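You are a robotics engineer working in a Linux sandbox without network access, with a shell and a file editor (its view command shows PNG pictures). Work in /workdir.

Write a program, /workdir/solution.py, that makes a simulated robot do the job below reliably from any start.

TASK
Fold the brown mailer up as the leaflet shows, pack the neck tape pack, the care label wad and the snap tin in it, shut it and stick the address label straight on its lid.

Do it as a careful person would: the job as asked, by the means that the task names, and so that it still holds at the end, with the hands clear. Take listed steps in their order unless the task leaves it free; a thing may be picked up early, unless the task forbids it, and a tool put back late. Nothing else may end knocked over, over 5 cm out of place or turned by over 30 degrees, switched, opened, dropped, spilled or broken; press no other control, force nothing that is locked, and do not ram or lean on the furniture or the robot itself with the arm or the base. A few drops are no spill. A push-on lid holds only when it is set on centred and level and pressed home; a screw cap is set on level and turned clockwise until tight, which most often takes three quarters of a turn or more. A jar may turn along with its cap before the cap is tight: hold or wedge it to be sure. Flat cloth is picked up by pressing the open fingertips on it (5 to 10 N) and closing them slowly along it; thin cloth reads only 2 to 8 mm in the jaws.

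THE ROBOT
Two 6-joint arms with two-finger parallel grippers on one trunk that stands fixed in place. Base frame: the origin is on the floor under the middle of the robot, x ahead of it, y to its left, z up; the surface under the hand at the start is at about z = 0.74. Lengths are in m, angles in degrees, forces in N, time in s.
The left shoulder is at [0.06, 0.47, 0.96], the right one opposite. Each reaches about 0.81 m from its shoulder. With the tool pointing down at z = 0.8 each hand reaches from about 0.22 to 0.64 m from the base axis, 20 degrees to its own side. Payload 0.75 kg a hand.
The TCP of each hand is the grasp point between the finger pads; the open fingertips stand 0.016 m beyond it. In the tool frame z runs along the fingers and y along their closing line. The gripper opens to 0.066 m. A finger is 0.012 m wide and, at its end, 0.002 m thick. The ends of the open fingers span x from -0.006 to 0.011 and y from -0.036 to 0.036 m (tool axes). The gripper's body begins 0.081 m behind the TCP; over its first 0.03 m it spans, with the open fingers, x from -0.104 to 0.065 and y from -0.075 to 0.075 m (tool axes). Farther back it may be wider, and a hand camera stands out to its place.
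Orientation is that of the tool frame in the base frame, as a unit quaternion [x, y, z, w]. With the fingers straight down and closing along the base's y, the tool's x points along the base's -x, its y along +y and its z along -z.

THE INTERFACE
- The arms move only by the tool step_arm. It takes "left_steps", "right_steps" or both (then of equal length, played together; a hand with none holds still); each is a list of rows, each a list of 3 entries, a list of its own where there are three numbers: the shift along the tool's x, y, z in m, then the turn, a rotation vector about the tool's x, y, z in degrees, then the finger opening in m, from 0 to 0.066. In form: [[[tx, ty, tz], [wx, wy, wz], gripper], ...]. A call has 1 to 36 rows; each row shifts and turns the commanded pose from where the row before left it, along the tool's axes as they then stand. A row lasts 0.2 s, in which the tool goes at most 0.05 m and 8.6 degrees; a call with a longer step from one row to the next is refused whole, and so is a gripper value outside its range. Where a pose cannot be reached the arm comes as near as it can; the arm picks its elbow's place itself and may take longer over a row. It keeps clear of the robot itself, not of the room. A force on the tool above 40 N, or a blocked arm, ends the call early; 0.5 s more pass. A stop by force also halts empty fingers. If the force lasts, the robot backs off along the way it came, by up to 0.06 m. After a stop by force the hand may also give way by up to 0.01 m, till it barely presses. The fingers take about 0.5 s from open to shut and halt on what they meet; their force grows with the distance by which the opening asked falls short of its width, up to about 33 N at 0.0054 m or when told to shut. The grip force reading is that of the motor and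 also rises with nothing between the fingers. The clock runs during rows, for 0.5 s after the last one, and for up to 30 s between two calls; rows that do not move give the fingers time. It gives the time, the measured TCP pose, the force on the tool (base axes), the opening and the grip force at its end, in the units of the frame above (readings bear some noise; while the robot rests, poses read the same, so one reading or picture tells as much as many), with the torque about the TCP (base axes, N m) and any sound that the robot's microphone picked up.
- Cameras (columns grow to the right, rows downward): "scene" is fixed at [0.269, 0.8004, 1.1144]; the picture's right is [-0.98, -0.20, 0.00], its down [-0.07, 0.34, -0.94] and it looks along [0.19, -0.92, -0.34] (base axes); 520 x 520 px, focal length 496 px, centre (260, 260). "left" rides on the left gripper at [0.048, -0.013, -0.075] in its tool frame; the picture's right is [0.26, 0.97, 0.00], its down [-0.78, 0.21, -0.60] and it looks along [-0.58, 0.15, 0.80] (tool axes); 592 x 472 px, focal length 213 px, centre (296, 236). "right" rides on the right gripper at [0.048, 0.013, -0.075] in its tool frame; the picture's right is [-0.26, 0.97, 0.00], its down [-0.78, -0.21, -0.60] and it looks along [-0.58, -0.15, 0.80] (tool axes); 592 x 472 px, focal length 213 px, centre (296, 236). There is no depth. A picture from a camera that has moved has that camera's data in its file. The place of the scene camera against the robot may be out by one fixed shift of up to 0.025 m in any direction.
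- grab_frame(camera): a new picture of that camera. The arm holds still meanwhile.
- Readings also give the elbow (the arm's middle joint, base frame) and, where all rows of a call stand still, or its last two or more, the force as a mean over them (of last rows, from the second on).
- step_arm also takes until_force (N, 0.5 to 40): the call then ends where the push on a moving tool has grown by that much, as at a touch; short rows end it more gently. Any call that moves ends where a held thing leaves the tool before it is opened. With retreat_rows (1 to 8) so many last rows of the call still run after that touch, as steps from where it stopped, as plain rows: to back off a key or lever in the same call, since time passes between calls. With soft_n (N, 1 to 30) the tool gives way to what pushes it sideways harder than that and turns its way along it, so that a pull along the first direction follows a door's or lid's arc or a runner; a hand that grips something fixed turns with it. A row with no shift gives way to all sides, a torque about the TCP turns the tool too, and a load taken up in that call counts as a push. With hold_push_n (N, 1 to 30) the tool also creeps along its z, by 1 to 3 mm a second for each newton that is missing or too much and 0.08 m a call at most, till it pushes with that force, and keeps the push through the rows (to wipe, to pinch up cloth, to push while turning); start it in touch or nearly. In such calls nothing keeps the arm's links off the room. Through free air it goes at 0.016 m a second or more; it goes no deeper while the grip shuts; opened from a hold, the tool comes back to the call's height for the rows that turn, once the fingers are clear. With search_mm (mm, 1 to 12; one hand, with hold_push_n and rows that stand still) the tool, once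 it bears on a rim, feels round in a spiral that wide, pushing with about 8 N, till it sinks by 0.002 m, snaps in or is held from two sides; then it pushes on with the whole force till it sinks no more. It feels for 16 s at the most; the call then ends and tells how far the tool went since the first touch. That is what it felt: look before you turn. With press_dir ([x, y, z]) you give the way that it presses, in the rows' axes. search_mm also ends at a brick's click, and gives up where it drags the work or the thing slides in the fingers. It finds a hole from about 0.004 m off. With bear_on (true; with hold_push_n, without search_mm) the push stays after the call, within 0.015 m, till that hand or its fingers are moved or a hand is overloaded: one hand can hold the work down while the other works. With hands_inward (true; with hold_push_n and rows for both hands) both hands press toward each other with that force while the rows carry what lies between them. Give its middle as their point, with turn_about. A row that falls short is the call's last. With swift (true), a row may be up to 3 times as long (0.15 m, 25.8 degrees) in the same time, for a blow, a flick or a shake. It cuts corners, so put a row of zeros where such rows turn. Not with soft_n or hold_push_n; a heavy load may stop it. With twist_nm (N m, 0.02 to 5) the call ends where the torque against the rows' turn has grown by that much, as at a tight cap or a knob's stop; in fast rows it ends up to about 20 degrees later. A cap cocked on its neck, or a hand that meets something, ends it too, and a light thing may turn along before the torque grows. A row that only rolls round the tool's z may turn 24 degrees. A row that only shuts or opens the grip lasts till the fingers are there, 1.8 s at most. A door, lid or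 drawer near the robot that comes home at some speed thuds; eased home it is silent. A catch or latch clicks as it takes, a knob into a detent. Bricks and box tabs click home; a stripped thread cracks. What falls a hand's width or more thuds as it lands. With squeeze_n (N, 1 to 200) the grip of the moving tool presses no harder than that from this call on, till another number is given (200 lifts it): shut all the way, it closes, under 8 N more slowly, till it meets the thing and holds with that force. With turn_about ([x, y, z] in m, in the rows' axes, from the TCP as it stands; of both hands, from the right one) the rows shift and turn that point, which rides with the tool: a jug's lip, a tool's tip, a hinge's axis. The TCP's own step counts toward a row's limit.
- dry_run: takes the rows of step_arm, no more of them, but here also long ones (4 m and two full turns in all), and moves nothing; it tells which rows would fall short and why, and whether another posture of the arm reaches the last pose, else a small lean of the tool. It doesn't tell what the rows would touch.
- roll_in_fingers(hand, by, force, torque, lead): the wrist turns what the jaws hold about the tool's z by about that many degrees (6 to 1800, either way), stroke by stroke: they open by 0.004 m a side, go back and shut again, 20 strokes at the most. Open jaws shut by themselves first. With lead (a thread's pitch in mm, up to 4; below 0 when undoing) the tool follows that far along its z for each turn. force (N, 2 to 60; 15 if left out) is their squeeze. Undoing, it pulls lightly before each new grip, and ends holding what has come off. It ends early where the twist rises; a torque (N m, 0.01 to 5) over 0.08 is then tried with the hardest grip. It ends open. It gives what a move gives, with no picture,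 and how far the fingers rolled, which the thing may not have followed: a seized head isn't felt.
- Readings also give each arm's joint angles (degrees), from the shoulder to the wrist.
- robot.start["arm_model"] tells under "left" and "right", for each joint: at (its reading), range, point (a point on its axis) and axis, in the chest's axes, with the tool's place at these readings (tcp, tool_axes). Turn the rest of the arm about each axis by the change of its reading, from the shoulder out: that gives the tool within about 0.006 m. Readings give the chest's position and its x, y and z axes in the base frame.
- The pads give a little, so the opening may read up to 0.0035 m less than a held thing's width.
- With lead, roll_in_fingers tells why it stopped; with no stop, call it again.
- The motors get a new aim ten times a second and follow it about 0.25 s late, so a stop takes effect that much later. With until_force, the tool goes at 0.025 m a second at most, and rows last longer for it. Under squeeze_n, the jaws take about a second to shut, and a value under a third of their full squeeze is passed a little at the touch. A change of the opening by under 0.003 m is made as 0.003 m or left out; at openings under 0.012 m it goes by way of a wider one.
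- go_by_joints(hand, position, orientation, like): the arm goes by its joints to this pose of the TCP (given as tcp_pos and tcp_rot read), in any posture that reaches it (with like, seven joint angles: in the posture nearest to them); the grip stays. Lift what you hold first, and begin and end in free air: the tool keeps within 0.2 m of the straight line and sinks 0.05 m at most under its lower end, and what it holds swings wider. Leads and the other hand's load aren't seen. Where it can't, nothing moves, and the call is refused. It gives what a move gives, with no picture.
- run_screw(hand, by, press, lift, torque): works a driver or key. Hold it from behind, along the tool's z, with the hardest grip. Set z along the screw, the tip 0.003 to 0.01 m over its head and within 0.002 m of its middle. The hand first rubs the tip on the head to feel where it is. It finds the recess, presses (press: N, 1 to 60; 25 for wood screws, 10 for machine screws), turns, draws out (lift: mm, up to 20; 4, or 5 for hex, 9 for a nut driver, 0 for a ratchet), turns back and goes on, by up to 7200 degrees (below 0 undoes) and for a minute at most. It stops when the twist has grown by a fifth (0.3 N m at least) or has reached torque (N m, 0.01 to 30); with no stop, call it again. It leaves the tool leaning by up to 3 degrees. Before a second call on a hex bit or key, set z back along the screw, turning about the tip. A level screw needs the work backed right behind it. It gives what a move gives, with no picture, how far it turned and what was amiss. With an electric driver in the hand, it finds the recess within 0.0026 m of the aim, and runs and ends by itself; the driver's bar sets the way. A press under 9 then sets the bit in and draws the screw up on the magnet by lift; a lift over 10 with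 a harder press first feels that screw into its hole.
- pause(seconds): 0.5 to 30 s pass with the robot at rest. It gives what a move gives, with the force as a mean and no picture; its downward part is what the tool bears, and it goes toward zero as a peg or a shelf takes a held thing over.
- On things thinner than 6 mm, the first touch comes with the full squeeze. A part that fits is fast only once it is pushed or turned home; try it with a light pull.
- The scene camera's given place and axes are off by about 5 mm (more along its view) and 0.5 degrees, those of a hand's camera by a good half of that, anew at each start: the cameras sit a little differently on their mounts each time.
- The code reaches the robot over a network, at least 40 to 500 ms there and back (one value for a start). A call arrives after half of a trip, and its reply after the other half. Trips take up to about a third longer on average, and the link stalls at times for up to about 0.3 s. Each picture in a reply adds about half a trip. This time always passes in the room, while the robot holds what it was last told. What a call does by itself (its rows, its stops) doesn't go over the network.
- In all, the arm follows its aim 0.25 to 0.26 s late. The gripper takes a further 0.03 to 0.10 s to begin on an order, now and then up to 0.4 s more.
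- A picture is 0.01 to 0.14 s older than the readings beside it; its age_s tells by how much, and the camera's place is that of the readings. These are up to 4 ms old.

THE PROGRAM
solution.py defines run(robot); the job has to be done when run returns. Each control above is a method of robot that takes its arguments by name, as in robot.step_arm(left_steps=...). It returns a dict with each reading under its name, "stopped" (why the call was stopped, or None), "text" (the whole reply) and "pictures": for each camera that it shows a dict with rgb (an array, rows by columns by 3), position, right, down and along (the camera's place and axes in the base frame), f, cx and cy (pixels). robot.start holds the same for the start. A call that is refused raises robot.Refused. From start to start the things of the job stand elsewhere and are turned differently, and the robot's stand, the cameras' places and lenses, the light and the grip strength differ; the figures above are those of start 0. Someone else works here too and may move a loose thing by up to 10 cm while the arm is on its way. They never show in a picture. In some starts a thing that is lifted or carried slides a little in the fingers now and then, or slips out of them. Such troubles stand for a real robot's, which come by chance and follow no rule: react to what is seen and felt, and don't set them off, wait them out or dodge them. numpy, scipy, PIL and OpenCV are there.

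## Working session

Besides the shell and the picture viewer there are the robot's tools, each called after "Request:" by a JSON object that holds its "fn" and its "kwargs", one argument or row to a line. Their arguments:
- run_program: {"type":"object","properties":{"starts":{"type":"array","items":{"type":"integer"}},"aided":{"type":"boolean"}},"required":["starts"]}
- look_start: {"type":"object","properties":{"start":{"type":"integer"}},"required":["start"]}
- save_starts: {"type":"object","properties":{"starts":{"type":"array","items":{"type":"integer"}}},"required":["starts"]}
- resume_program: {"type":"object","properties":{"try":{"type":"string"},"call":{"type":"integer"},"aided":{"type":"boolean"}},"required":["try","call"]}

Start 0 reads:
time_s: 0.0
left_tcp_pos: [0.3114, 0.1695, 1.0722]
left_tcp_rot: [0.0, 1.0, 0.003, -0.003]
left_wrist_force: [0.3, 0.6, 0.8]
left_torque: [-0.02, 0.0, 0.01]
left_finger_gap: 0.0661
left_grasp_force: 0.0
left_joint angles: [50.1, 6.8, 0.0, 79.2, 0.0, 94.6, 50.1]
left_elbow: [0.121, 0.398, 1.251]
right_tcp_pos: [0.331, -0.1262, 1.0574]
right_tcp_rot: [-0.001, 1.0, -0.004, -0.004]
right_wrist_force: [0.5, -0.4, 0.2]
right_torque: [-0.03, 0.03, 0.02]
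right_finger_gap: 0.0661
right_grasp_force: 0.0
right_joint angles: [51.7, 16.3, 0.0, 68.7, 0.0, 95.7, 51.6]
right_elbow: [0.148, -0.359, 1.2309]
chest position: [0.0, -0.0, 0.96]
chest axes: [[1.0, 0.0, 0.0], [0.0, 1.0, 0.0], [0.0, 0.0, 1.0]]
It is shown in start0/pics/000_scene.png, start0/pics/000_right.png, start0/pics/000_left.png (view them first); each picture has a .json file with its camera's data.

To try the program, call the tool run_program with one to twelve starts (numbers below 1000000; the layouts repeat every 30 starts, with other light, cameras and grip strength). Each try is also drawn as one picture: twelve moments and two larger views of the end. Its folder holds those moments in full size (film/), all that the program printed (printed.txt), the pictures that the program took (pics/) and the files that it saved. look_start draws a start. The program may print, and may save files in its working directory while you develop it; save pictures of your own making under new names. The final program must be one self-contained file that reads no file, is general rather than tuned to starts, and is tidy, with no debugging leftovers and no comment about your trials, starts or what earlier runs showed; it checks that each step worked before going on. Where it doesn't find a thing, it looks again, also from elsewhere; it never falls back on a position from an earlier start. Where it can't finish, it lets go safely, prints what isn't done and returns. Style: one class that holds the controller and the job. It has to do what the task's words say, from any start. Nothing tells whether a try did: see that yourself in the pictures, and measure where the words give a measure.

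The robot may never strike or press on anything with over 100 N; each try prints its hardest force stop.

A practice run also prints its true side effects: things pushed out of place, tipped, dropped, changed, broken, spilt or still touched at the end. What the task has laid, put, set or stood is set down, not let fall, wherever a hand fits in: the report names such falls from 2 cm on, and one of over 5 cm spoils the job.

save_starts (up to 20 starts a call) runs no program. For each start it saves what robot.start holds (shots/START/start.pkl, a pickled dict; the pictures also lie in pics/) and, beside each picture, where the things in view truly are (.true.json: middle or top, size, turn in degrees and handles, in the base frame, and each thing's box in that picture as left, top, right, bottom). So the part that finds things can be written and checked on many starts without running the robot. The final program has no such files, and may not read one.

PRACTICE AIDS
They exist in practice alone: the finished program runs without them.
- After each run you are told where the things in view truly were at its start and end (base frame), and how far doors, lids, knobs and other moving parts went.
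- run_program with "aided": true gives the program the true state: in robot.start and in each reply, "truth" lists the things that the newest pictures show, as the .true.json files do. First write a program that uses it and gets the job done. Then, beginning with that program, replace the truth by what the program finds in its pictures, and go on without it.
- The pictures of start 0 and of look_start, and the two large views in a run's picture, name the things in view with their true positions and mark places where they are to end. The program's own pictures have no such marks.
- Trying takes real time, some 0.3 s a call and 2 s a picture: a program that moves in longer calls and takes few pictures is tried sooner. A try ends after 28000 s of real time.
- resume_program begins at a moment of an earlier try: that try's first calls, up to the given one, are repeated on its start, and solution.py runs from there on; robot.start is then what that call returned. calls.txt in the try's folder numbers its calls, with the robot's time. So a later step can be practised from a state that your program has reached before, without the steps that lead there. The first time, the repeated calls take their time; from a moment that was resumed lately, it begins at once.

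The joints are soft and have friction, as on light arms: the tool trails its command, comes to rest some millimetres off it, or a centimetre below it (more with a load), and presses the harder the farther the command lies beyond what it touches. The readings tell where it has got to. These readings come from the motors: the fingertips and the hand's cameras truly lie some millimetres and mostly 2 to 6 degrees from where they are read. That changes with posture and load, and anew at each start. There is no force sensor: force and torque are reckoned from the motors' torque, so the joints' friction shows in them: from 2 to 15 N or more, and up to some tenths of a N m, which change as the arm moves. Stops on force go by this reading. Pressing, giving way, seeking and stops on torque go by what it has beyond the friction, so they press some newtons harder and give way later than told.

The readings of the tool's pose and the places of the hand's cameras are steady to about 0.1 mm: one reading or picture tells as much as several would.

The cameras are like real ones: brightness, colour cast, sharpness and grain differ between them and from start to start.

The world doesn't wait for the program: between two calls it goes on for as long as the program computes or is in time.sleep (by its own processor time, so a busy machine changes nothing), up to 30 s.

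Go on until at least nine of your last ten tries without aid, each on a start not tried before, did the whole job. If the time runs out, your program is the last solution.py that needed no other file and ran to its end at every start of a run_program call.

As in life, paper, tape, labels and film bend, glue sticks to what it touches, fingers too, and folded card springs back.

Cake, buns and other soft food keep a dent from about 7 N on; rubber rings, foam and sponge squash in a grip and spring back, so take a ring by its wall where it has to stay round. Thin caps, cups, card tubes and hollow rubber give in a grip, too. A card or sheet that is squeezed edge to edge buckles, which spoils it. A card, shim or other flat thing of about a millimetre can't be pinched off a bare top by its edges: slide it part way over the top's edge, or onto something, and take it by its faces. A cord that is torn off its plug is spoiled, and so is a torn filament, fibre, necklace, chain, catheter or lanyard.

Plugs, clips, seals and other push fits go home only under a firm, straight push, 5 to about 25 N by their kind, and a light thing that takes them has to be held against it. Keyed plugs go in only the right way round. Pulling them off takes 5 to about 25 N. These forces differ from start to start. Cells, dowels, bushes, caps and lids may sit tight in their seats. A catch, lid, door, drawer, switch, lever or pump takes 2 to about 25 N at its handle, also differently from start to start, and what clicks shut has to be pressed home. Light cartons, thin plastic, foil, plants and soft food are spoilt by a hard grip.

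```bash
cd /workdir; ls -laR . | head -50; cat start0/pics/*.json; nproc; python3 -c "import cv2, scipy, numpy; print(cv2.__version__, scipy.__version__, numpy.__version__)"
```

```text
.:
total 16
drwxr-xr-x  4 agent agent 4096 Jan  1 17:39 .
drwxr-xr-x 22 root  root  4096 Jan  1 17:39 ..
drwxr-xr-x  2 agent agent 4096 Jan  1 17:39 pics
drwxr-xr-x  3 agent agent 4096 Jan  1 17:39 start0

./pics:
total 8
drwxr-xr-x 2 agent agent 4096 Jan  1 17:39 .
drwxr-xr-x 4 agent agent 4096 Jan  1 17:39 ..

./start0:
total 12
drwxr-xr-x 3 agent agent 4096 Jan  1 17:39 .
drwxr-xr-x 4 agent agent 4096 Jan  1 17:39 ..
drwxr-xr-x 2 agent agent 4096 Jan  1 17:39 pics

./start0/pics:
total 1116
drwxr-xr-x 2 agent agent   4096 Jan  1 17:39 .
drwxr-xr-x 3 agent agent   4096 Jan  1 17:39 ..
-rw-r--r-- 1 agent agent    196 Jan  1  1970 000_left.json
-rw-r--r-- 1 agent agent 355021 Jan  1  1970 000_left.png
-rw-r--r-- 1 agent agent    199 Jan  1  1970 000_right.json
-rw-r--r-- 1 agent agent 353331 Jan  1  1970 000_right.png
-rw-r--r-- 1 agent agent    197 Jan  1  1970 000_scene.json
-rw-r--r-- 1 agent agent 408063 Jan  1  1970 000_scene.png
{"position": [0.2641, 0.1568, 1.147], "right": [-0.2587, 0.966, 0.0074], "down": [0.7779, 0.2038, 0.5944], "along": [0.5727, 0.1595, -0.8041], "f": 212.8, "cx": 296.0, "cy": 236.0, "age_s": 0.022}{"position": [0.2842, -0.1129, 1.1317], "right": [0.252, 0.9676, -0.0115], "down": [0.7801, -0.196, 0.5941], "along": [0.5726, -0.1587, -0.8043], "f": 212.8, "cx": 296.0, "cy": 236.0, "age_s": 0.042}{"position": [0.269, 0.8004, 1.1144], "right": [-0.9801, -0.1986, 0.0], "down": [-0.068, 0.3356, -0.9395], "along": [0.1865, -0.9208, -0.3425], "f": 495.9, "cx": 260.0, "cy": 260.0, "age_s": 0.033}2
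4.12.0 1.16.1 2.3.5
```

View /workdir/start0/pics/000_scene.png

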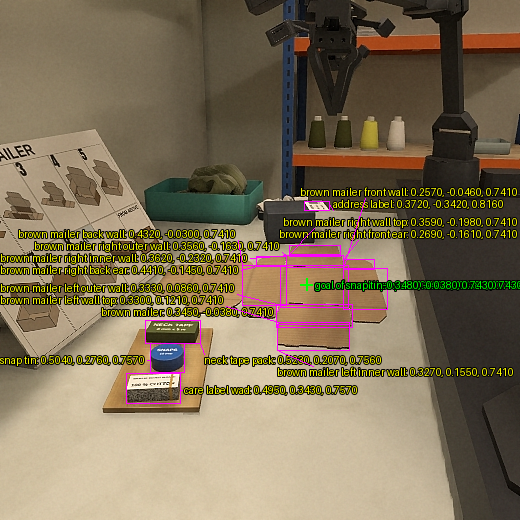

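View /workdir/start0/pics/000_right.png

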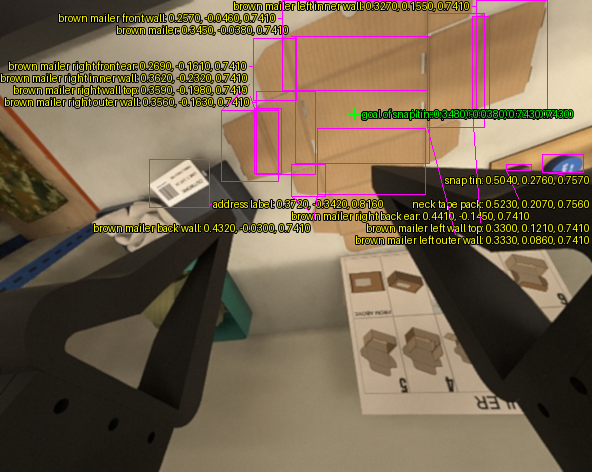

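View /workdir/start0/pics/000_left.png

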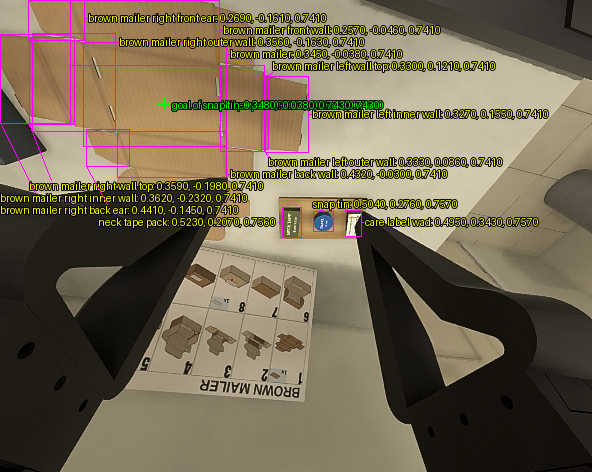

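Request:
{"fn": "save_starts", "kwargs": {
  "starts": [0,1,2,3,4,5,6,7,8,9,10,11,12,13,14,15,16,17,18,19]
}}

```text
shots/0: start.pkl, pics/000_scene.true.json, pics/000_right.true.json, pics/000_left.true.json
shots/1: start.pkl, pics/000_scene.true.json, pics/000_right.true.json, pics/000_left.true.json
shots/2: start.pkl, pics/000_scene.true.json, pics/000_right.true.json, pics/000_left.true.json
shots/3: start.pkl, pics/000_scene.true.json, pics/000_right.true.json, pics/000_left.true.json
shots/4: start.pkl, pics/000_scene.true.json, pics/000_right.true.json, pics/000_left.true.json
shots/5: start.pkl, pics/000_scene.true.json, pics/000_right.true.json, pics/000_left.true.json
shots/6: start.pkl, pics/000_scene.true.json, pics/000_right.true.json, pics/000_left.true.json
shots/7: start.pkl, pics/000_scene.true.json, pics/000_right.true.json, pics/000_left.true.json
shots/8: start.pkl, pics/000_scene.true.json, pics/000_right.true.json, pics/000_left.true.json
shots/9: start.pkl, pics/000_scene.true.json, pics/000_right.true.json, pics/000_left.true.json
shots/10: start.pkl, pics/000_scene.true.json, pics/000_right.true.json, pics/000_left.true.json
shots/11: start.pkl, pics/000_scene.true.json, pics/000_right.true.json, pics/000_left.true.json
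shots/12: start.pkl, pics/000_scene.true.json, pics/000_right.true.json, pics/000_left.true.json
shots/13: start.pkl, pics/000_scene.true.json, pics/000_right.true.json, pics/000_left.true.json
shots/14: start.pkl, pics/000_scene.true.json, pics/000_right.true.json, pics/000_left.true.json
shots/15: start.pkl, pics/000_scene.true.json, pics/000_right.true.json, pics/000_left.true.json
shots/16: start.pkl, pics/000_scene.true.json, pics/000_right.true.json, pics/000_left.true.json
shots/17: start.pkl, pics/000_scene.true.json, pics/000_right.true.json, pics/000_left.true.json
shots/18: start.pkl, pics/000_scene.true.json, pics/000_right.true.json, pics/000_left.true.json
shots/19: start.pkl, pics/000_scene.true.json, pics/000_right.true.json, pics/000_left.true.json
```

Request:
{"fn": "look_start", "kwargs": {
  "start": 1
}}

```text
time_s: 0.0
left_tcp_pos: [0.3941, 0.4348, 1.0038]
left_tcp_rot: [0.001, 1.0, 0.001, -0.004]
left_wrist_force: [0.0, 0.3, 0.3]
left_torque: [-0.01, -0.02, 0.01]
left_finger_gap: 0.0659
left_grasp_force: 0.1
left_joint angles: [6.0, -3.0, 0.0, 104.4, 0.0, 79.2, 5.8]
left_elbow: [0.1029, 0.4651, 1.2629]
right_tcp_pos: [0.2884, 0.0219, 0.949]
right_tcp_rot: [-0.002, 1.0, -0.007, -0.003]
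right_wrist_force: [0.5, -0.1, -0.7]
right_torque: [-0.01, 0.01, -0.01]
right_finger_gap: 0.0659
right_grasp_force: 0.1
right_joint angles: [65.1, 42.1, 0.0, 46.7, 0.0, 92.1, 64.9]
right_elbow: [0.163, -0.2471, 1.143]
chest position: [0.0001, 0.0001, 0.96]
chest axes: [[1.0, 0.0, 0.0], [0.0, 1.0, 0.0], [0.0, 0.0, 1.0]]
pictures: runs/002_start1/pics/000_scene.png, runs/002_start1/pics/000_right.png, runs/002_start1/pics/000_left.png
```

```bash
cd /workdir; ls shots/0 shots/0/pics; cat shots/0/pics/000_scene.true.json; echo; python3 -c "
import pickle
d=pickle.load(open('shots/0/start.pkl','rb'))
for k,v in d.items():
    if k=='pictures':
        for c,p in v.items(): print(c,{a:(b if a!='rgb' else b.shape) for a,b in p.items()})
    else: print(k,':',v)
"
```

```text
shots/0:
pics
start.pkl

shots/0/pics:
000_left.json
000_left.png
000_left.true.json
000_right.json
000_right.png
000_right.true.json
000_scene.json
000_scene.png
000_scene.true.json
{"time_s": 0.0, "things": [{"name": "brown mailer", "centre": [0.345, -0.038, 0.741], "size": [0.186, 0.113, 0.003], "yaw": -85.0, "tilt": 0, "foot_top_z": [0.74, 0.743], "box": [280, 265, 348, 307]}, {"name": "neck tape pack", "centre": [0.523, 0.207, 0.756], "size": [0.07, 0.036, 0.017], "yaw": -171.0, "tilt": 0, "foot_top_z": [0.748, 0.765], "box": [145, 320, 200, 343]}, {"name": "brown mailer inside", "top": [0.348, -0.038, 0.743], "size": [0.142, 0.086], "yaw": -85.0}, {"name": "care label wad", "centre": [0.495, 0.343, 0.757], "size": [0.058, 0.028, 0.018], "yaw": -164.0, "tilt": 0, "foot_top_z": [0.748, 0.766], "box": [126, 373, 180, 403]}, {"name": "snap tin", "centre": [0.504, 0.276, 0.757], "size": [0.043, 0.043, 0.018], "yaw": -168.0, "tilt": 0, "foot_top_z": [0.748, 0.766], "box": [150, 343, 184, 372]}, {"name":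 "address label", "centre": [0.372, -0.342, 0.816], "size": [0.089, 0.044, 0.0], "yaw": -75.0, "tilt": 0, "foot_top_z": [0.815, 0.816], "box": [304, 201, 329, 210]}, {"name": "brown mailer right outer wall", "centre": [0.356, -0.163, 0.741], "moves": "turns", "axis": [-1.0, -0.09, 0.0], "pivot": [0.353, -0.131, 0.741], "now": -0.0, "shut_open": [90.0, 0.0], "box": [286, 255, 343, 267]}, {"name": "brown mailer right front ear", "centre": [0.269, -0.161, 0.741], "handles": [[0.274, -0.18, 0.741]], "moves": "turns", "axis": [-1.0, -0.09, 0.0], "pivot": [0.264, -0.136, 0.741], "now": -0.0, "shut_open": [90.0, 0.0], "box": [343, 259, 374, 269]}, {"name": "brown mailer right wall top", "centre": [0.359, -0.198, 0.741], "moves": "turns", "axis": [-1.0, -0.09, 0.0], "pivot": [0.359, -0.194, 0.741], "now": 0.0, "shut_open": [90.0, 0.0], "box": [289, 254, 340, 256]}, {"name": "brown mailer left inner wall", "centre": [0.327, 0.155, 0.741], "handles": [[0.325, 0.178, 0.741]], "moves": "turns", "axis": [1.0, 0.09, 0.0], "pivot": [0.33, 0.124, 0.741], "now": 0.0, "shut_open": [90.0, 0.0], "box": [277, 324, 349, 350]}, {"name": "brown mailer right inner wall", "centre": [0.362, -0.232, 0.741], "handles": [[0.364, -0.255, 0.741]], "moves": "turns", "axis": [-1.0, -0.09, 0.0], "pivot": [0.359, -0.201, 0.741], "now": 0.0, "shut_open": [90.0, 0.0], "box": [289, 245, 340, 255]}, {"name": "brown mailer right back ear", "centre": [0.441, -0.145, 0.741], "handles": [[0.439, -0.165, 0.741]], "moves": "turns", "axis": [-1.0, -0.09, 0.0], "pivot": [0.441, -0.12, 0.741], "now": 0.0, "shut_open": [90.0, 0.0], "box": [256, 256, 286, 266]}, {"name": "brown mailer left wall top", "centre": [0.33, 0.121, 0.741], "moves": "turns", "axis": [1.0, 0.09, 0.0], "pivot": [0.33, 0.117, 0.741], "now": 0.0, "shut_open":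 [90.0, 0.0], "box": [278, 322, 349, 327]}, {"name": "brown mailer front wall", "centre": [0.257, -0.046, 0.741], "moves": "turns", "axis": [-0.09, 1.0, 0.0], "pivot": [0.288, -0.044, 0.741], "now": 0.0, "shut_open": [90.0, 0.0], "box": [343, 268, 387, 309]}, {"name": "brown mailer left outer wall", "centre": [0.333, 0.086, 0.741], "moves": "turns", "axis": [1.0, 0.09, 0.0], "pivot": [0.336, 0.054, 0.741], "now": -0.0, "shut_open": [90.0, 0.0], "box": [276, 304, 352, 327]}, {"name": "brown mailer back wall", "centre": [0.432, -0.03, 0.741], "moves": "turns", "axis": [0.09, -1.0, 0.0], "pivot": [0.401, -0.033, 0.741], "now": -0.0, "shut_open": [90.0, 0.0], "box": [242, 265, 286, 305]}]}
stopped : None
text : time_s: 0.0
left_tcp_pos: [0.3114, 0.1695, 1.0722]
left_tcp_rot: [0.0, 1.0, 0.003, -0.003]
left_wrist_force: [0.3, 0.6, 0.8]
left_torque: [-0.02, 0.0, 0.01]
left_finger_gap: 0.0661
left_grasp_force: 0.0
left_joint angles: [50.1, 6.8, 0.0, 79.2, 0.0, 94.6, 50.1]
left_elbow: [0.121, 0.398, 1.251]
right_tcp_pos: [0.331, -0.1262, 1.0574]
right_tcp_rot: [-0.001, 1.0, -0.004, -0.004]
right_wrist_force: [0.5, -0.4, 0.2]
right_torque: [-0.03, 0.03, 0.02]
right_finger_gap: 0.0661
right_grasp_force: 0.0
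right_joint angles: [51.7, 16.3, 0.0, 68.7, 0.0, 95.7, 51.6]
right_elbow: [0.148, -0.359, 1.2309]
chest position: [0.0, -0.0, 0.96]
chest axes: [[1.0, 0.0, 0.0], [0.0, 1.0, 0.0], [0.0, 0.0, 1.0]]
time_s : 0.0
left_tcp_pos : [0.3114, 0.1695, 1.0722]
left_tcp_rot : [0.0, 1.0, 0.003, -0.003]
left_wrist_force : [0.3, 0.6, 0.8]
left_torque : [-0.02, 0.0, 0.01]
left_finger_gap : 0.0661
left_grasp_force : 0.0
left_joint angles : [50.1, 6.8, 0.0, 79.2, 0.0, 94.6, 50.1]
left_elbow : [0.121, 0.398, 1.251]
right_tcp_pos : [0.331, -0.1262, 1.0574]
right_tcp_rot : [-0.001, 1.0, -0.004, -0.004]
right_wrist_force : [0.5, -0.4, 0.2]
right_torque : [-0.03, 0.03, 0.02]
right_finger_gap : 0.0661
right_grasp_force : 0.0
right_joint angles : [51.7, 16.3, 0.0, 68.7, 0.0, 95.7, 51.6]
right_elbow : [0.148, -0.359, 1.2309]
chest position : [0.0, -0.0, 0.96]
chest axes : [[1.0, 0.0, 0.0], [0.0, 1.0, 0.0], [0.0, 0.0, 1.0]]
scene {'position': array([0.269 , 0.8004, 1.1144]), 'right': array([-0.9801, -0.1986,  0.    ]), 'down': array([-0.068 ,  0.3356, -0.9395]), 'along': array([ 0.1865, -0.9208, -0.3425]), 'f': 495.9, 'cx': 260.0, 'cy': 260.0, 'age_s': 0.033, 'rgb': (520, 520, 3)}
right {'position': array([ 0.2842, -0.1129,  1.1317]), 'right': array([ 0.252 ,  0.9676, -0.0115]), 'down': array([ 0.7801, -0.196 ,  0.5941]), 'along': array([ 0.5726, -0.1587, -0.8043]), 'f': 212.8, 'cx': 296.0, 'cy': 236.0, 'age_s': 0.042, 'rgb': (472, 592, 3)}
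left {'position': array([0.2641, 0.1568, 1.147 ]), 'right': array([-0.2587,  0.966 ,  0.0074]), 'down': array([0.7779, 0.2038, 0.5944]), 'along': array([ 0.5727,  0.1595, -0.8041]), 'f': 212.8, 'cx': 296.0, 'cy': 236.0, 'age_s': 0.022, 'rgb': (472, 592, 3)}
arm_model : {'left': {'at': [50.08, 6.78, 0.01, 79.2, 0.02, 94.61, 50.05], 'range': [[-175.0, 175.0], [-104.0, 70.0], [0.0, 0.0], [2.0, 178.0], [-175.0, 175.0], [-105.0, 126.0], [-175.0, 175.0]], 'point': [[0.06, 0.47, -0.0481], [0.06, 0.47, 0.0], [0.06, 0.47, 0.0], [0.1207, 0.3975, 0.2909], [0.2487, 0.2445, 0.3049], [0.3127, 0.168, 0.3119], [0.312, 0.1688, 0.2072]], 'axis': [[0.0, 0.0, -1.0], [0.7669, 0.6418, 0.0], [0.0, 0.0, 0.0], [0.7669, 0.6418, 0.0], [-0.6402, 0.765, -0.0702], [0.7669, 0.6418, -0.0003], [0.0068, -0.0075, 0.9999]], 'slides': [False, False, False, False, False, False, False], 'tcp': [0.3115, 0.1695, 0.1122], 'tool_axes': [[-1.0, -0.0004, 0.006], [-0.0003, 1.0, 0.0075], [-0.006, 0.0075, -1.0]]}, 'right': {'at': [51.75, 16.32, 0.01, 68.69, 0.04, 95.69, 51.61], 'range': [[-175.0, 175.0], [-104.0, 70.0], [0.0, 0.0], [2.0, 178.0], [-175.0, 175.0], [-105.0, 126.0], [-175.0, 175.0]], 'point': [[0.06, -0.47, -0.048], [0.06, -0.47, 0.0], [0.06, -0.47, 0.0], [0.1476, -0.3589, 0.2712], [0.2709, -0.2024, 0.2886], [0.3326, -0.1242, 0.2973], [0.3318, -0.1252, 0.1925]], 'axis': [[0.0, 0.0, 1.0], [-0.7853, 0.6191, 0.0], [0.0, 0.0, 0.0], [-0.7853, 0.6191, 0.0], [0.6168, 0.7823, 0.0869], [-0.7853, 0.6191, 0.0007], [-0.0082, -0.0092, -0.9999]], 'slides': [False, False, False, False, False, False, False], 'tcp': [0.3311, -0.126, 0.0975], 'tool_axes': [[-1.0, -0.0016, 0.0074], [-0.0017, 1.0, -0.0091], [-0.0074, -0.0091, -0.9999]]}}
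```

```bash
cd /workdir; mkdir -p dbg; python3 -c "
from PIL import Image
for cam in ['scene','left','right']:
    ims=[Image.open(f'shots/{i}/pics/000_{cam}.png') for i in range(12)]
    w,h=ims[0].size
    M=Image.new('RGB',(w*4,h*3))
    for i,im in enumerate(ims): M.paste(im,((i%4)*w,(i//4)*h))
    M.save(f'dbg/m_{cam}.png')
"
```

```text
(no output)
```

View /workdir/dbg/m_scene.png

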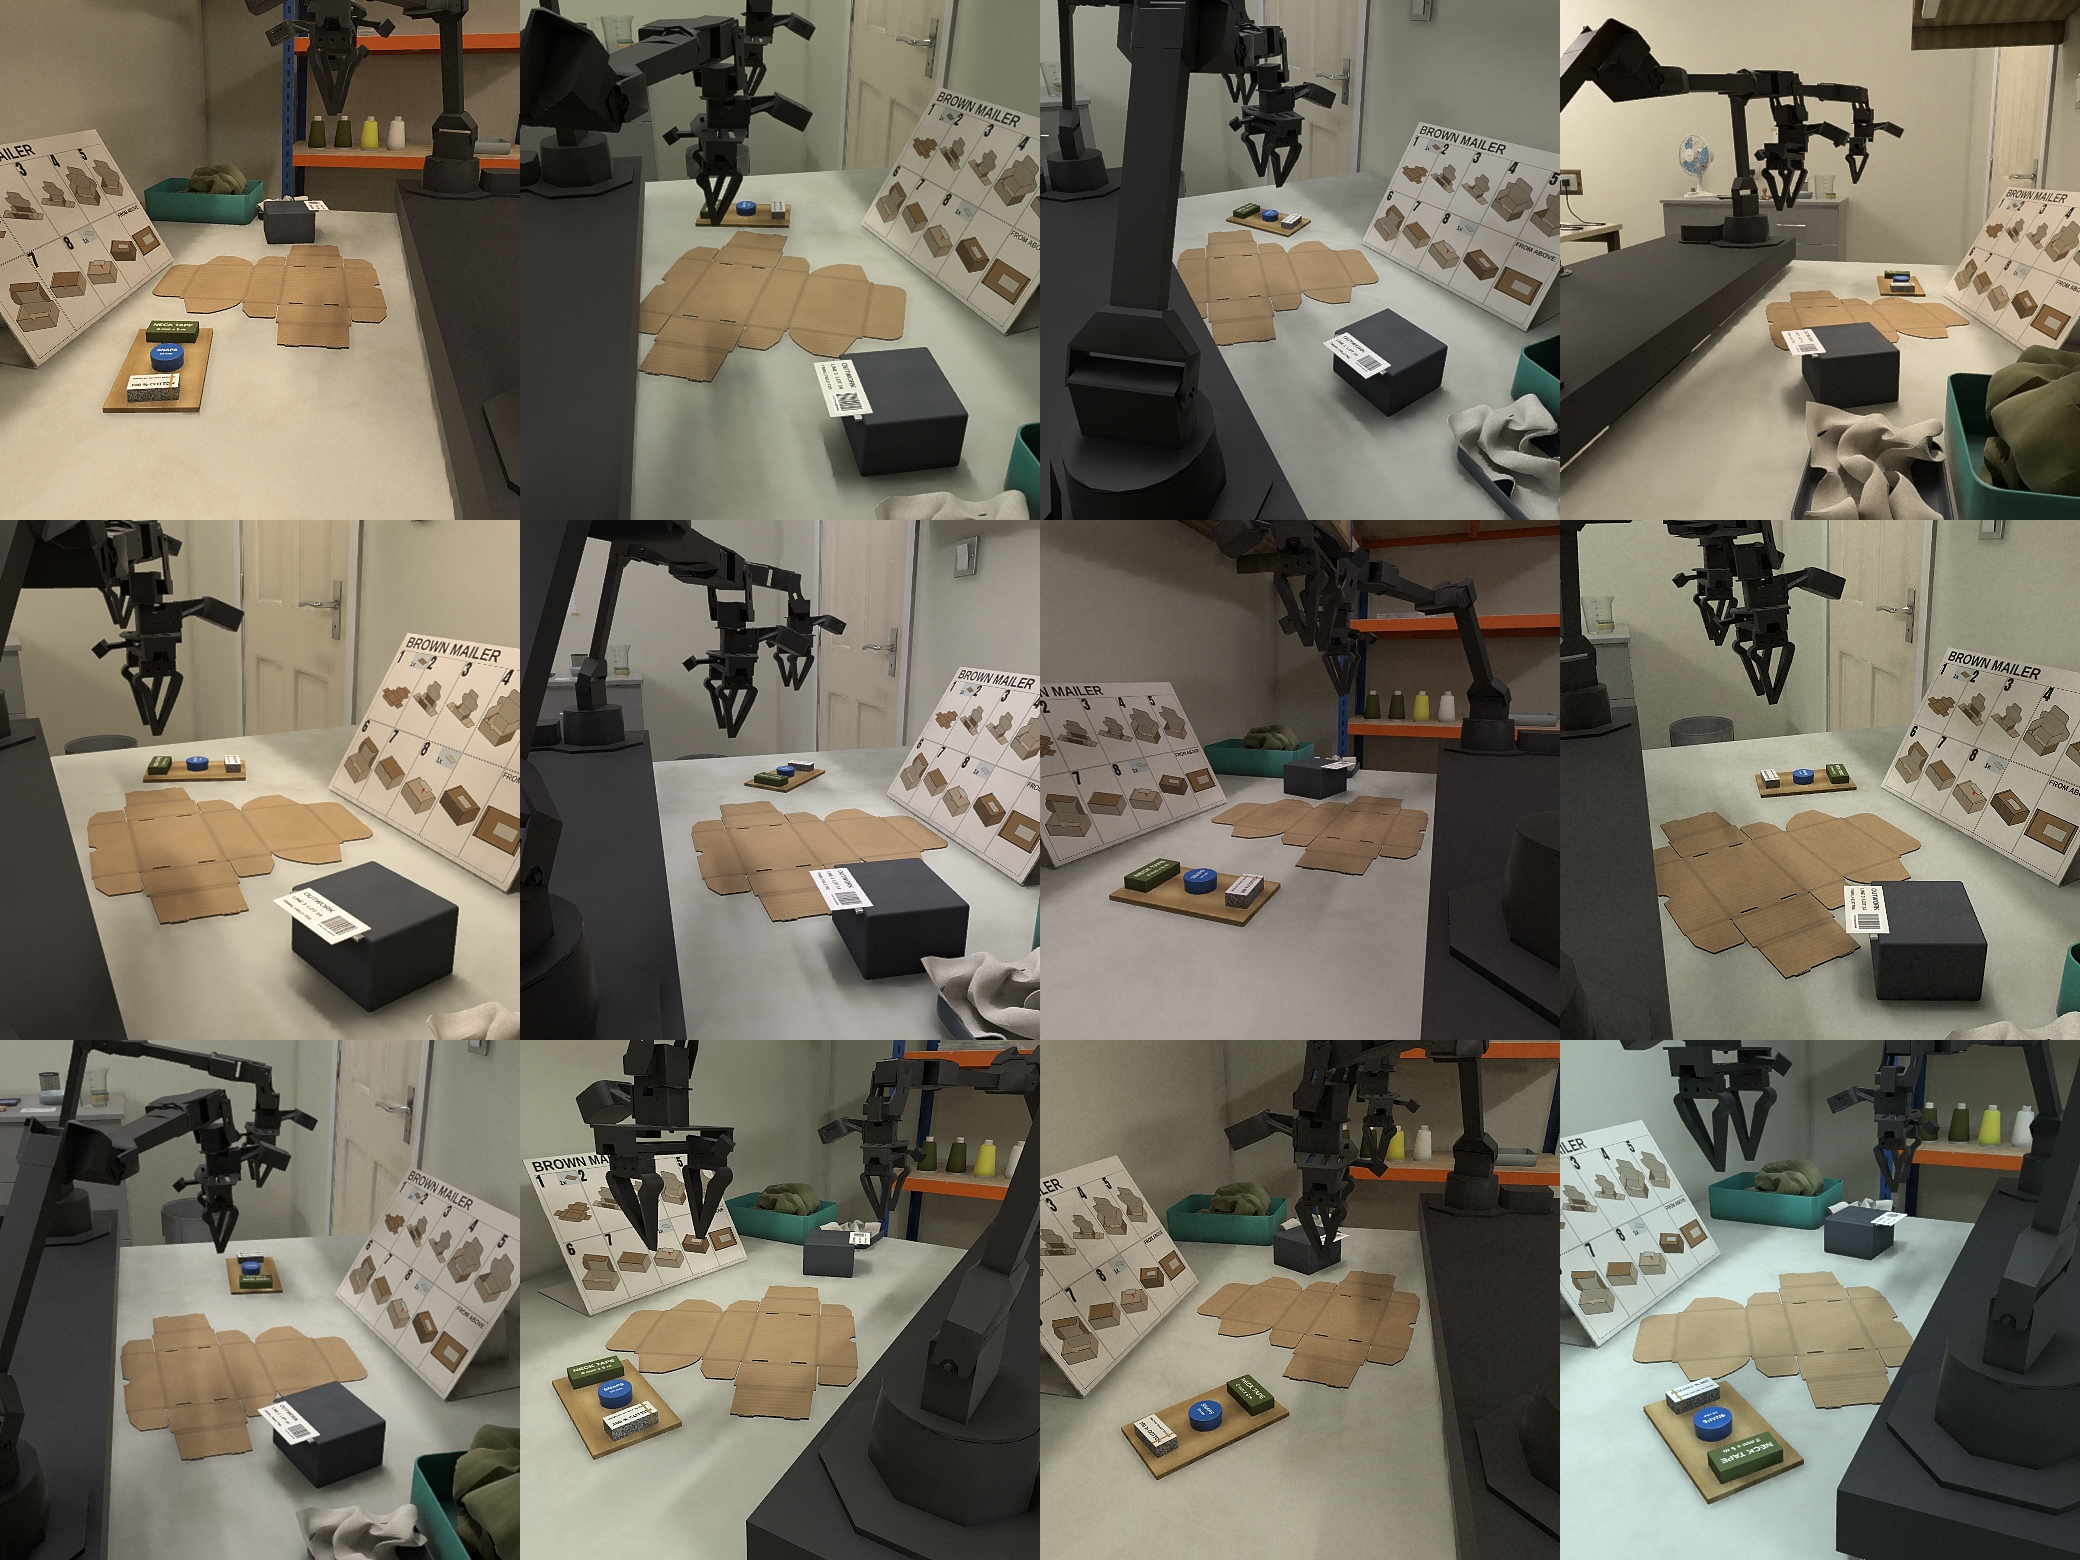

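View /workdir/dbg/m_left.png

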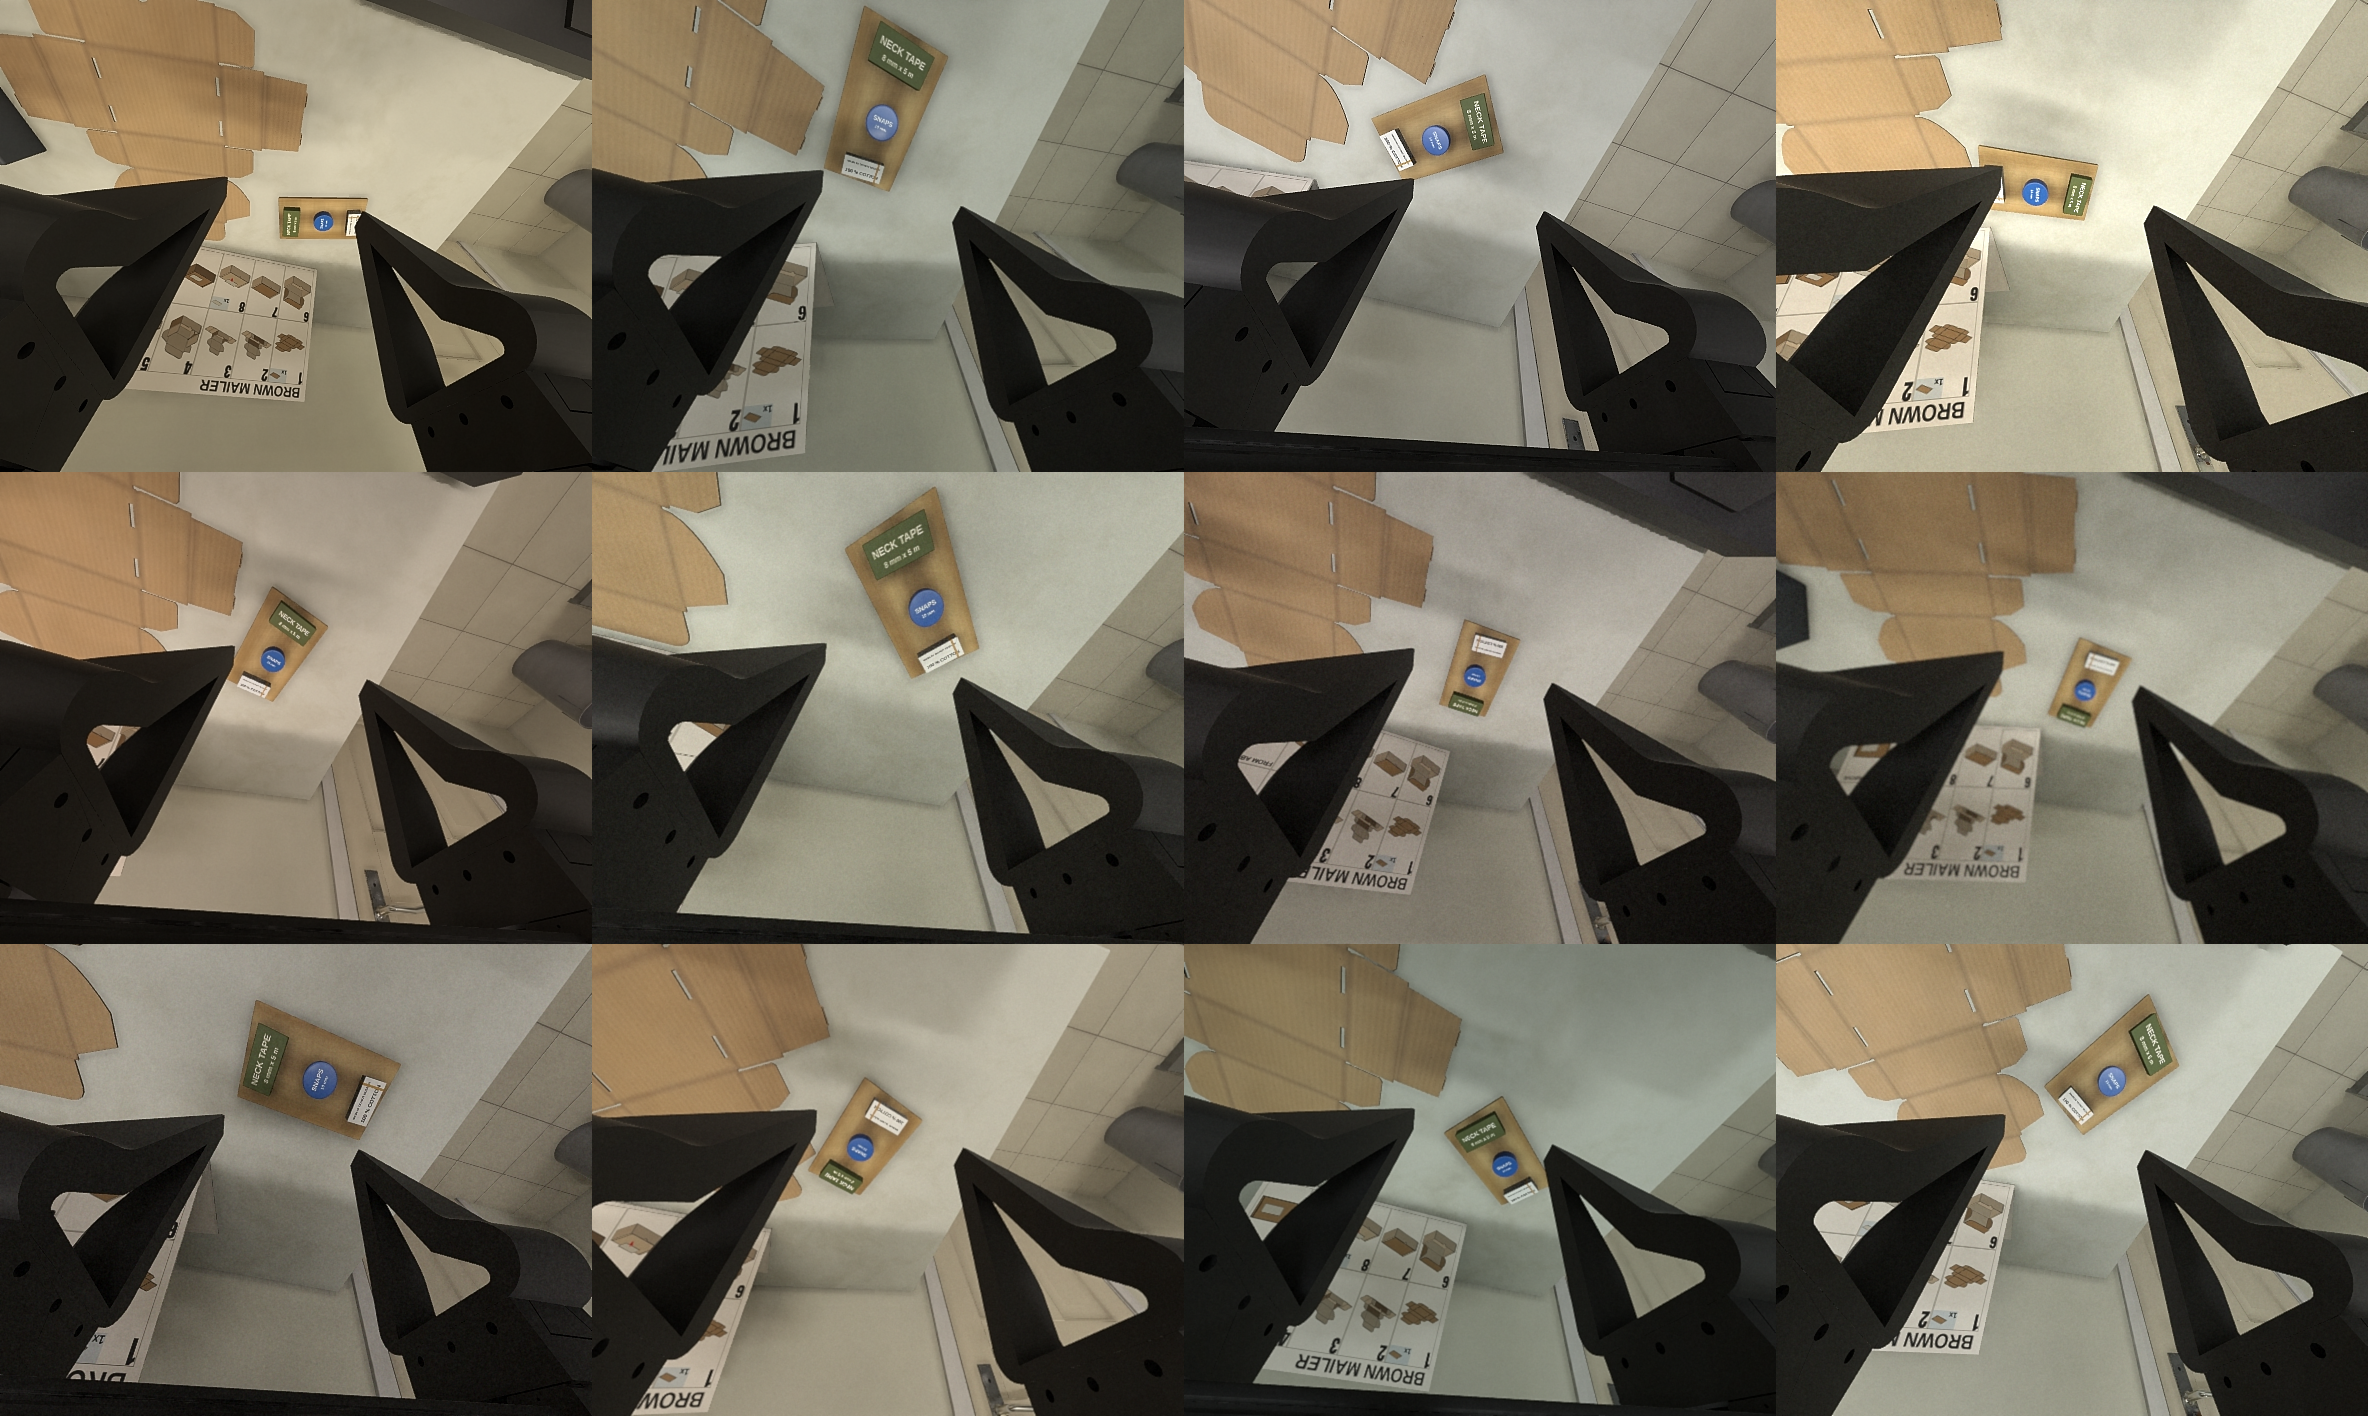

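```bash
cd /workdir; cat > truth.py <<'E'
import json,glob,sys
def load(s):
    T={}
    for f in glob.glob(f'shots/{s}/pics/*.true.json'):
        for t in json.load(open(f))['things']: T[t['name']]=t
    return T
if __name__=='__main__':
    for s in sys.argv[1:]:
        T=load(s)
        print('--',s, len(T))
        for n,t in T.items():
            if 'moves' not in t: print('  ',n,t.get('centre',t.get('top')),t['size'],t['yaw'])
E
python3 truth.py $(seq 0 19)
```

```text
-- 0 16
   brown mailer [0.345, -0.038, 0.741] [0.186, 0.113, 0.003] -85.0
   neck tape pack [0.523, 0.207, 0.756] [0.07, 0.036, 0.017] -171.0
   brown mailer inside [0.348, -0.038, 0.743] [0.142, 0.086] -85.0
   care label wad [0.495, 0.343, 0.757] [0.058, 0.028, 0.018] -164.0
   snap tin [0.504, 0.276, 0.757] [0.043, 0.043, 0.018] -168.0
   address label [0.372, -0.342, 0.816] [0.089, 0.044, 0.0] -75.0
-- 1 16
   brown mailer [0.312, 0.146, 0.741] [0.186, 0.113, 0.003] -114.0
   neck tape pack [0.315, 0.462, 0.756] [0.07, 0.036, 0.017] 74.0
   brown mailer inside [0.315, 0.145, 0.743] [0.142, 0.086] -114.0
   care label wad [0.449, 0.43, 0.757] [0.058, 0.028, 0.018] 81.0
   snap tin [0.385, 0.449, 0.757] [0.043, 0.043, 0.018] 77.0
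   address label [0.401, -0.204, 0.816] [0.089, 0.044, 0.0] -92.0
   trim board [0.381, 0.446, 0.744] [0.11, 0.19, 0.008] 77.0
-- 2 16
   brown mailer [0.309, 0.042, 0.741] [0.186, 0.113, 0.003] -105.0
   neck tape pack [0.44, 0.336, 0.756] [0.07, 0.036, 0.017] 31.0
   brown mailer inside [0.313, 0.041, 0.743] [0.142, 0.086] -105.0
   care label wad [0.516, 0.221, 0.757] [0.058, 0.028, 0.018] 38.0
   snap tin [0.482, 0.279, 0.757] [0.043, 0.043, 0.018] 34.0
   address label [0.348, -0.357, 0.816] [0.089, 0.044, 0.0] -80.0
   trim board [0.477, 0.279, 0.744] [0.11, 0.19, 0.008] 34.0
-- 3 16
   brown mailer [0.351, 0.088, 0.741] [0.186, 0.113, 0.003] -71.0
   neck tape pack [0.496, 0.459, 0.756] [0.07, 0.036, 0.017] 2.0
   brown mailer inside [0.355, 0.09, 0.743] [0.142, 0.086] -71.0
   care label wad [0.508, 0.322, 0.757] [0.058, 0.028, 0.018] 9.0
   snap tin [0.506, 0.389, 0.757] [0.043, 0.043, 0.018] 5.0
   address label [0.362, -0.22, 0.816] [0.089, 0.044, 0.0] -67.0
   trim board [0.502, 0.391, 0.744] [0.11, 0.19, 0.008] 5.0
-- 4 16
   brown mailer [0.327, 0.123, 0.741] [0.186, 0.113, 0.003] -95.0
   neck tape pack [0.38, 0.443, 0.756] [0.07, 0.036, 0.017] 68.0
   brown mailer inside [0.331, 0.122, 0.743] [0.142, 0.086] -95.0
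   care label wad [0.51, 0.399, 0.757] [0.058, 0.028, 0.018] 75.0
   snap tin [0.448, 0.424, 0.757] [0.043, 0.043, 0.018] 71.0
   address label [0.371, -0.257, 0.816] [0.089, 0.044, 0.0] -78.0
-- 5 16
   brown mailer [0.35, 0.013, 0.741] [0.186, 0.113, 0.003] -90.0
   neck tape pack [0.432, 0.344, 0.756] [0.07, 0.036, 0.017] 131.0
   brown mailer inside [0.354, 0.013, 0.743] [0.142, 0.086] -90.0
   care label wad [0.531, 0.441, 0.757] [0.058, 0.028, 0.018] 138.0
   snap tin [0.48, 0.397, 0.757] [0.043, 0.043, 0.018] 134.0
   address label [0.355, -0.283, 0.816] [0.089, 0.044, 0.0] -94.0
   trim board [0.481, 0.392, 0.744] [0.11, 0.19, 0.008] 134.0
-- 6 16
   brown mailer [0.31, -0.037, 0.741] [0.186, 0.113, 0.003] -93.0
   neck tape pack [0.535, 0.304, 0.756] [0.07, 0.036, 0.017] -97.0
   brown mailer inside [0.314, -0.037, 0.743] [0.142, 0.086] -93.0
   care label wad [0.397, 0.313, 0.757] [0.058, 0.028, 0.018] -90.0
   snap tin [0.464, 0.304, 0.757] [0.043, 0.043, 0.018] -94.0
   address label [0.4, -0.252, 0.816] [0.089, 0.044, 0.0] -110.0
-- 7 16
   brown mailer [0.296, -0.088, 0.741] [0.186, 0.113, 0.003] -76.0
   neck tape pack [0.551, 0.216, 0.756] [0.07, 0.036, 0.017] -99.0
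   brown mailer inside [0.3, -0.087, 0.743] [0.142, 0.086] -76.0
   care label wad [0.414, 0.231, 0.757] [0.058, 0.028, 0.018] -92.0
   snap tin [0.48, 0.22, 0.757] [0.043, 0.043, 0.018] -96.0
   address label [0.393, -0.32, 0.816] [0.089, 0.044, 0.0] -108.0
-- 8 16
   brown mailer [0.306, -0.032, 0.741] [0.186, 0.113, 0.003] -86.0
   neck tape pack [0.463, 0.302, 0.756] [0.07, 0.036, 0.017] 174.0
   brown mailer inside [0.31, -0.031, 0.743] [0.142, 0.086] -86.0
   care label wad [0.471, 0.439, 0.757] [0.058, 0.028, 0.018] -179.0
   snap tin [0.463, 0.373, 0.757] [0.043, 0.043, 0.018] 177.0
   address label [0.412, -0.296, 0.816] [0.089, 0.044, 0.0] -70.0
   trim board [0.467, 0.37, 0.744] [0.11, 0.19, 0.008] 177.0
-- 9 16
   brown mailer [0.392, 0.172, 0.741] [0.186, 0.113, 0.003] -65.0
   neck tape pack [0.551, 0.43, 0.756] [0.07, 0.036, 0.017] -117.0
   brown mailer inside [0.395, 0.174, 0.743] [0.142, 0.086] -65.0
   care label wad [0.425, 0.487, 0.757] [0.058, 0.028, 0.018] -110.0
   snap tin [0.485, 0.455, 0.757] [0.043, 0.043, 0.018] -114.0
   address label [0.415, -0.206, 0.816] [0.089, 0.044, 0.0] -69.0
   trim board [0.489, 0.458, 0.744] [0.11, 0.19, 0.008] -114.0
-- 10 16
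   brown mailer [0.319, 0.017, 0.741] [0.186, 0.113, 0.003] -99.0
   neck tape pack [0.433, 0.306, 0.756] [0.07, 0.036, 0.017] 135.0
   brown mailer inside [0.323, 0.017, 0.743] [0.142, 0.086] -99.0
   care label wad [0.525, 0.408, 0.757] [0.058, 0.028, 0.018] 142.0
   snap tin [0.477, 0.361, 0.757] [0.043, 0.043, 0.018] 138.0
   address label [0.386, -0.215, 0.816] [0.089, 0.044, 0.0] -121.0
   trim board [0.478, 0.356, 0.744] [0.11, 0.19, 0.008] 138.0
-- 11 16
   brown mailer [0.353, 0.158, 0.741] [0.186, 0.113, 0.003] -60.0
   neck tape pack [0.31, 0.507, 0.756] [0.07, 0.036, 0.017] 52.0
   brown mailer inside [0.356, 0.16, 0.743] [0.142, 0.086] -60.0
   care label wad [0.423, 0.427, 0.757] [0.058, 0.028, 0.018] 59.0
   snap tin [0.371, 0.469, 0.757] [0.043, 0.043, 0.018] 55.0
   address label [0.352, -0.208, 0.816] [0.089, 0.044, 0.0] -97.0
   label feeder [0.412, -0.216, 0.777] [0.12, 0.118, 0.075] -97.0
   trim board [0.366, 0.467, 0.744] [0.11, 0.19, 0.008] 55.0
-- 12 16
   brown mailer [0.319, 0.144, 0.741] [0.186, 0.113, 0.003] -128.0
   neck tape pack [0.52, 0.379, 0.756] [0.07, 0.036, 0.017] -165.0
   brown mailer inside [0.322, 0.142, 0.743] [0.142, 0.086] -128.0
   care label wad [0.478, 0.51, 0.757] [0.058, 0.028, 0.018] -158.0
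   snap tin [0.495, 0.445, 0.757] [0.043, 0.043, 0.018] -162.0
   address label [0.374, -0.208, 0.816] [0.089, 0.044, 0.0] -57.0
-- 13 16
   brown mailer [0.312, -0.04, 0.741] [0.186, 0.113, 0.003] -108.0
   neck tape pack [0.492, 0.367, 0.756] [0.07, 0.036, 0.017] -2.0
   brown mailer inside [0.316, -0.041, 0.743] [0.142, 0.086] -108.0
   care label wad [0.495, 0.229, 0.757] [0.058, 0.028, 0.018] 5.0
   snap tin [0.497, 0.296, 0.757] [0.043, 0.043, 0.018] 1.0
   address label [0.369, -0.339, 0.816] [0.089, 0.044, 0.0] -97.0
   trim board [0.493, 0.299, 0.744] [0.11, 0.19, 0.008] 1.0
-- 14 16
   brown mailer [0.308, 0.073, 0.741] [0.186, 0.113, 0.003] -100.0
   neck tape pack [0.298, 0.396, 0.756] [0.07, 0.036, 0.017] 105.0
   brown mailer inside [0.312, 0.072, 0.743] [0.142, 0.086] -100.0
   care label wad [0.429, 0.439, 0.757] [0.058, 0.028, 0.018] 112.0
   snap tin [0.364, 0.422, 0.757] [0.043, 0.043, 0.018] 108.0
   address label [0.407, -0.193, 0.816] [0.089, 0.044, 0.0] -117.0
-- 15 16
   brown mailer [0.356, 0.131, 0.741] [0.186, 0.113, 0.003] -63.0
   neck tape pack [0.504, 0.394, 0.756] [0.07, 0.036, 0.017] -164.0
   brown mailer inside [0.359, 0.133, 0.743] [0.142, 0.086] -63.0
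   care label wad [0.46, 0.525, 0.757] [0.058, 0.028, 0.018] -157.0
   snap tin [0.478, 0.46, 0.757] [0.043, 0.043, 0.018] -161.0
   address label [0.349, -0.234, 0.816] [0.089, 0.044, 0.0] -76.0
   trim board [0.482, 0.459, 0.744] [0.11, 0.19, 0.008] -161.0
-- 16 16
   brown mailer [0.312, -0.06, 0.741] [0.186, 0.113, 0.003] -80.0
   neck tape pack [0.472, 0.239, 0.756] [0.07, 0.036, 0.017] -117.0
   brown mailer inside [0.316, -0.059, 0.743] [0.142, 0.086] -80.0
   care label wad [0.346, 0.296, 0.757] [0.058, 0.028, 0.018] -110.0
   snap tin [0.405, 0.264, 0.757] [0.043, 0.043, 0.018] -114.0
   address label [0.39, -0.349, 0.816] [0.089, 0.044, 0.0] -82.0
-- 17 16
   brown mailer [0.351, 0.128, 0.741] [0.186, 0.113, 0.003] -71.0
   neck tape pack [0.351, 0.501, 0.756] [0.07, 0.036, 0.017] 11.0
   brown mailer inside [0.355, 0.13, 0.743] [0.142, 0.086] -71.0
   care label wad [0.383, 0.367, 0.757] [0.058, 0.028, 0.018] 18.0
   snap tin [0.371, 0.433, 0.757] [0.043, 0.043, 0.018] 14.0
   address label [0.364, -0.214, 0.816] [0.089, 0.044, 0.0] -67.0
   trim board [0.367, 0.435, 0.744] [0.11, 0.19, 0.008] 14.0
-- 18 16
   brown mailer [0.345, 0.059, 0.741] [0.186, 0.113, 0.003] -77.0
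   neck tape pack [0.493, 0.458, 0.756] [0.07, 0.036, 0.017] -28.0
   brown mailer inside [0.349, 0.06, 0.743] [0.142, 0.086] -77.0
   care label wad [0.434, 0.333, 0.757] [0.058, 0.028, 0.018] -21.0
   snap tin [0.466, 0.392, 0.757] [0.043, 0.043, 0.018] -25.0
   address label [0.387, -0.246, 0.816] [0.089, 0.044, 0.0] -109.0
   trim board [0.464, 0.396, 0.744] [0.11, 0.19, 0.008] -25.0
-- 19 16
   brown mailer [0.324, 0.077, 0.741] [0.186, 0.113, 0.003] -80.0
   neck tape pack [0.47, 0.442, 0.756] [0.07, 0.036, 0.017] -61.0
   brown mailer inside [0.328, 0.078, 0.743] [0.142, 0.086] -80.0
   care label wad [0.353, 0.369, 0.757] [0.058, 0.028, 0.018] -54.0
   snap tin [0.412, 0.401, 0.757] [0.043, 0.043, 0.018] -58.0
   address label [0.358, -0.248, 0.816] [0.089, 0.044, 0.0] -108.0
   trim board [0.412, 0.406, 0.744] [0.11, 0.19, 0.008] -58.0
```

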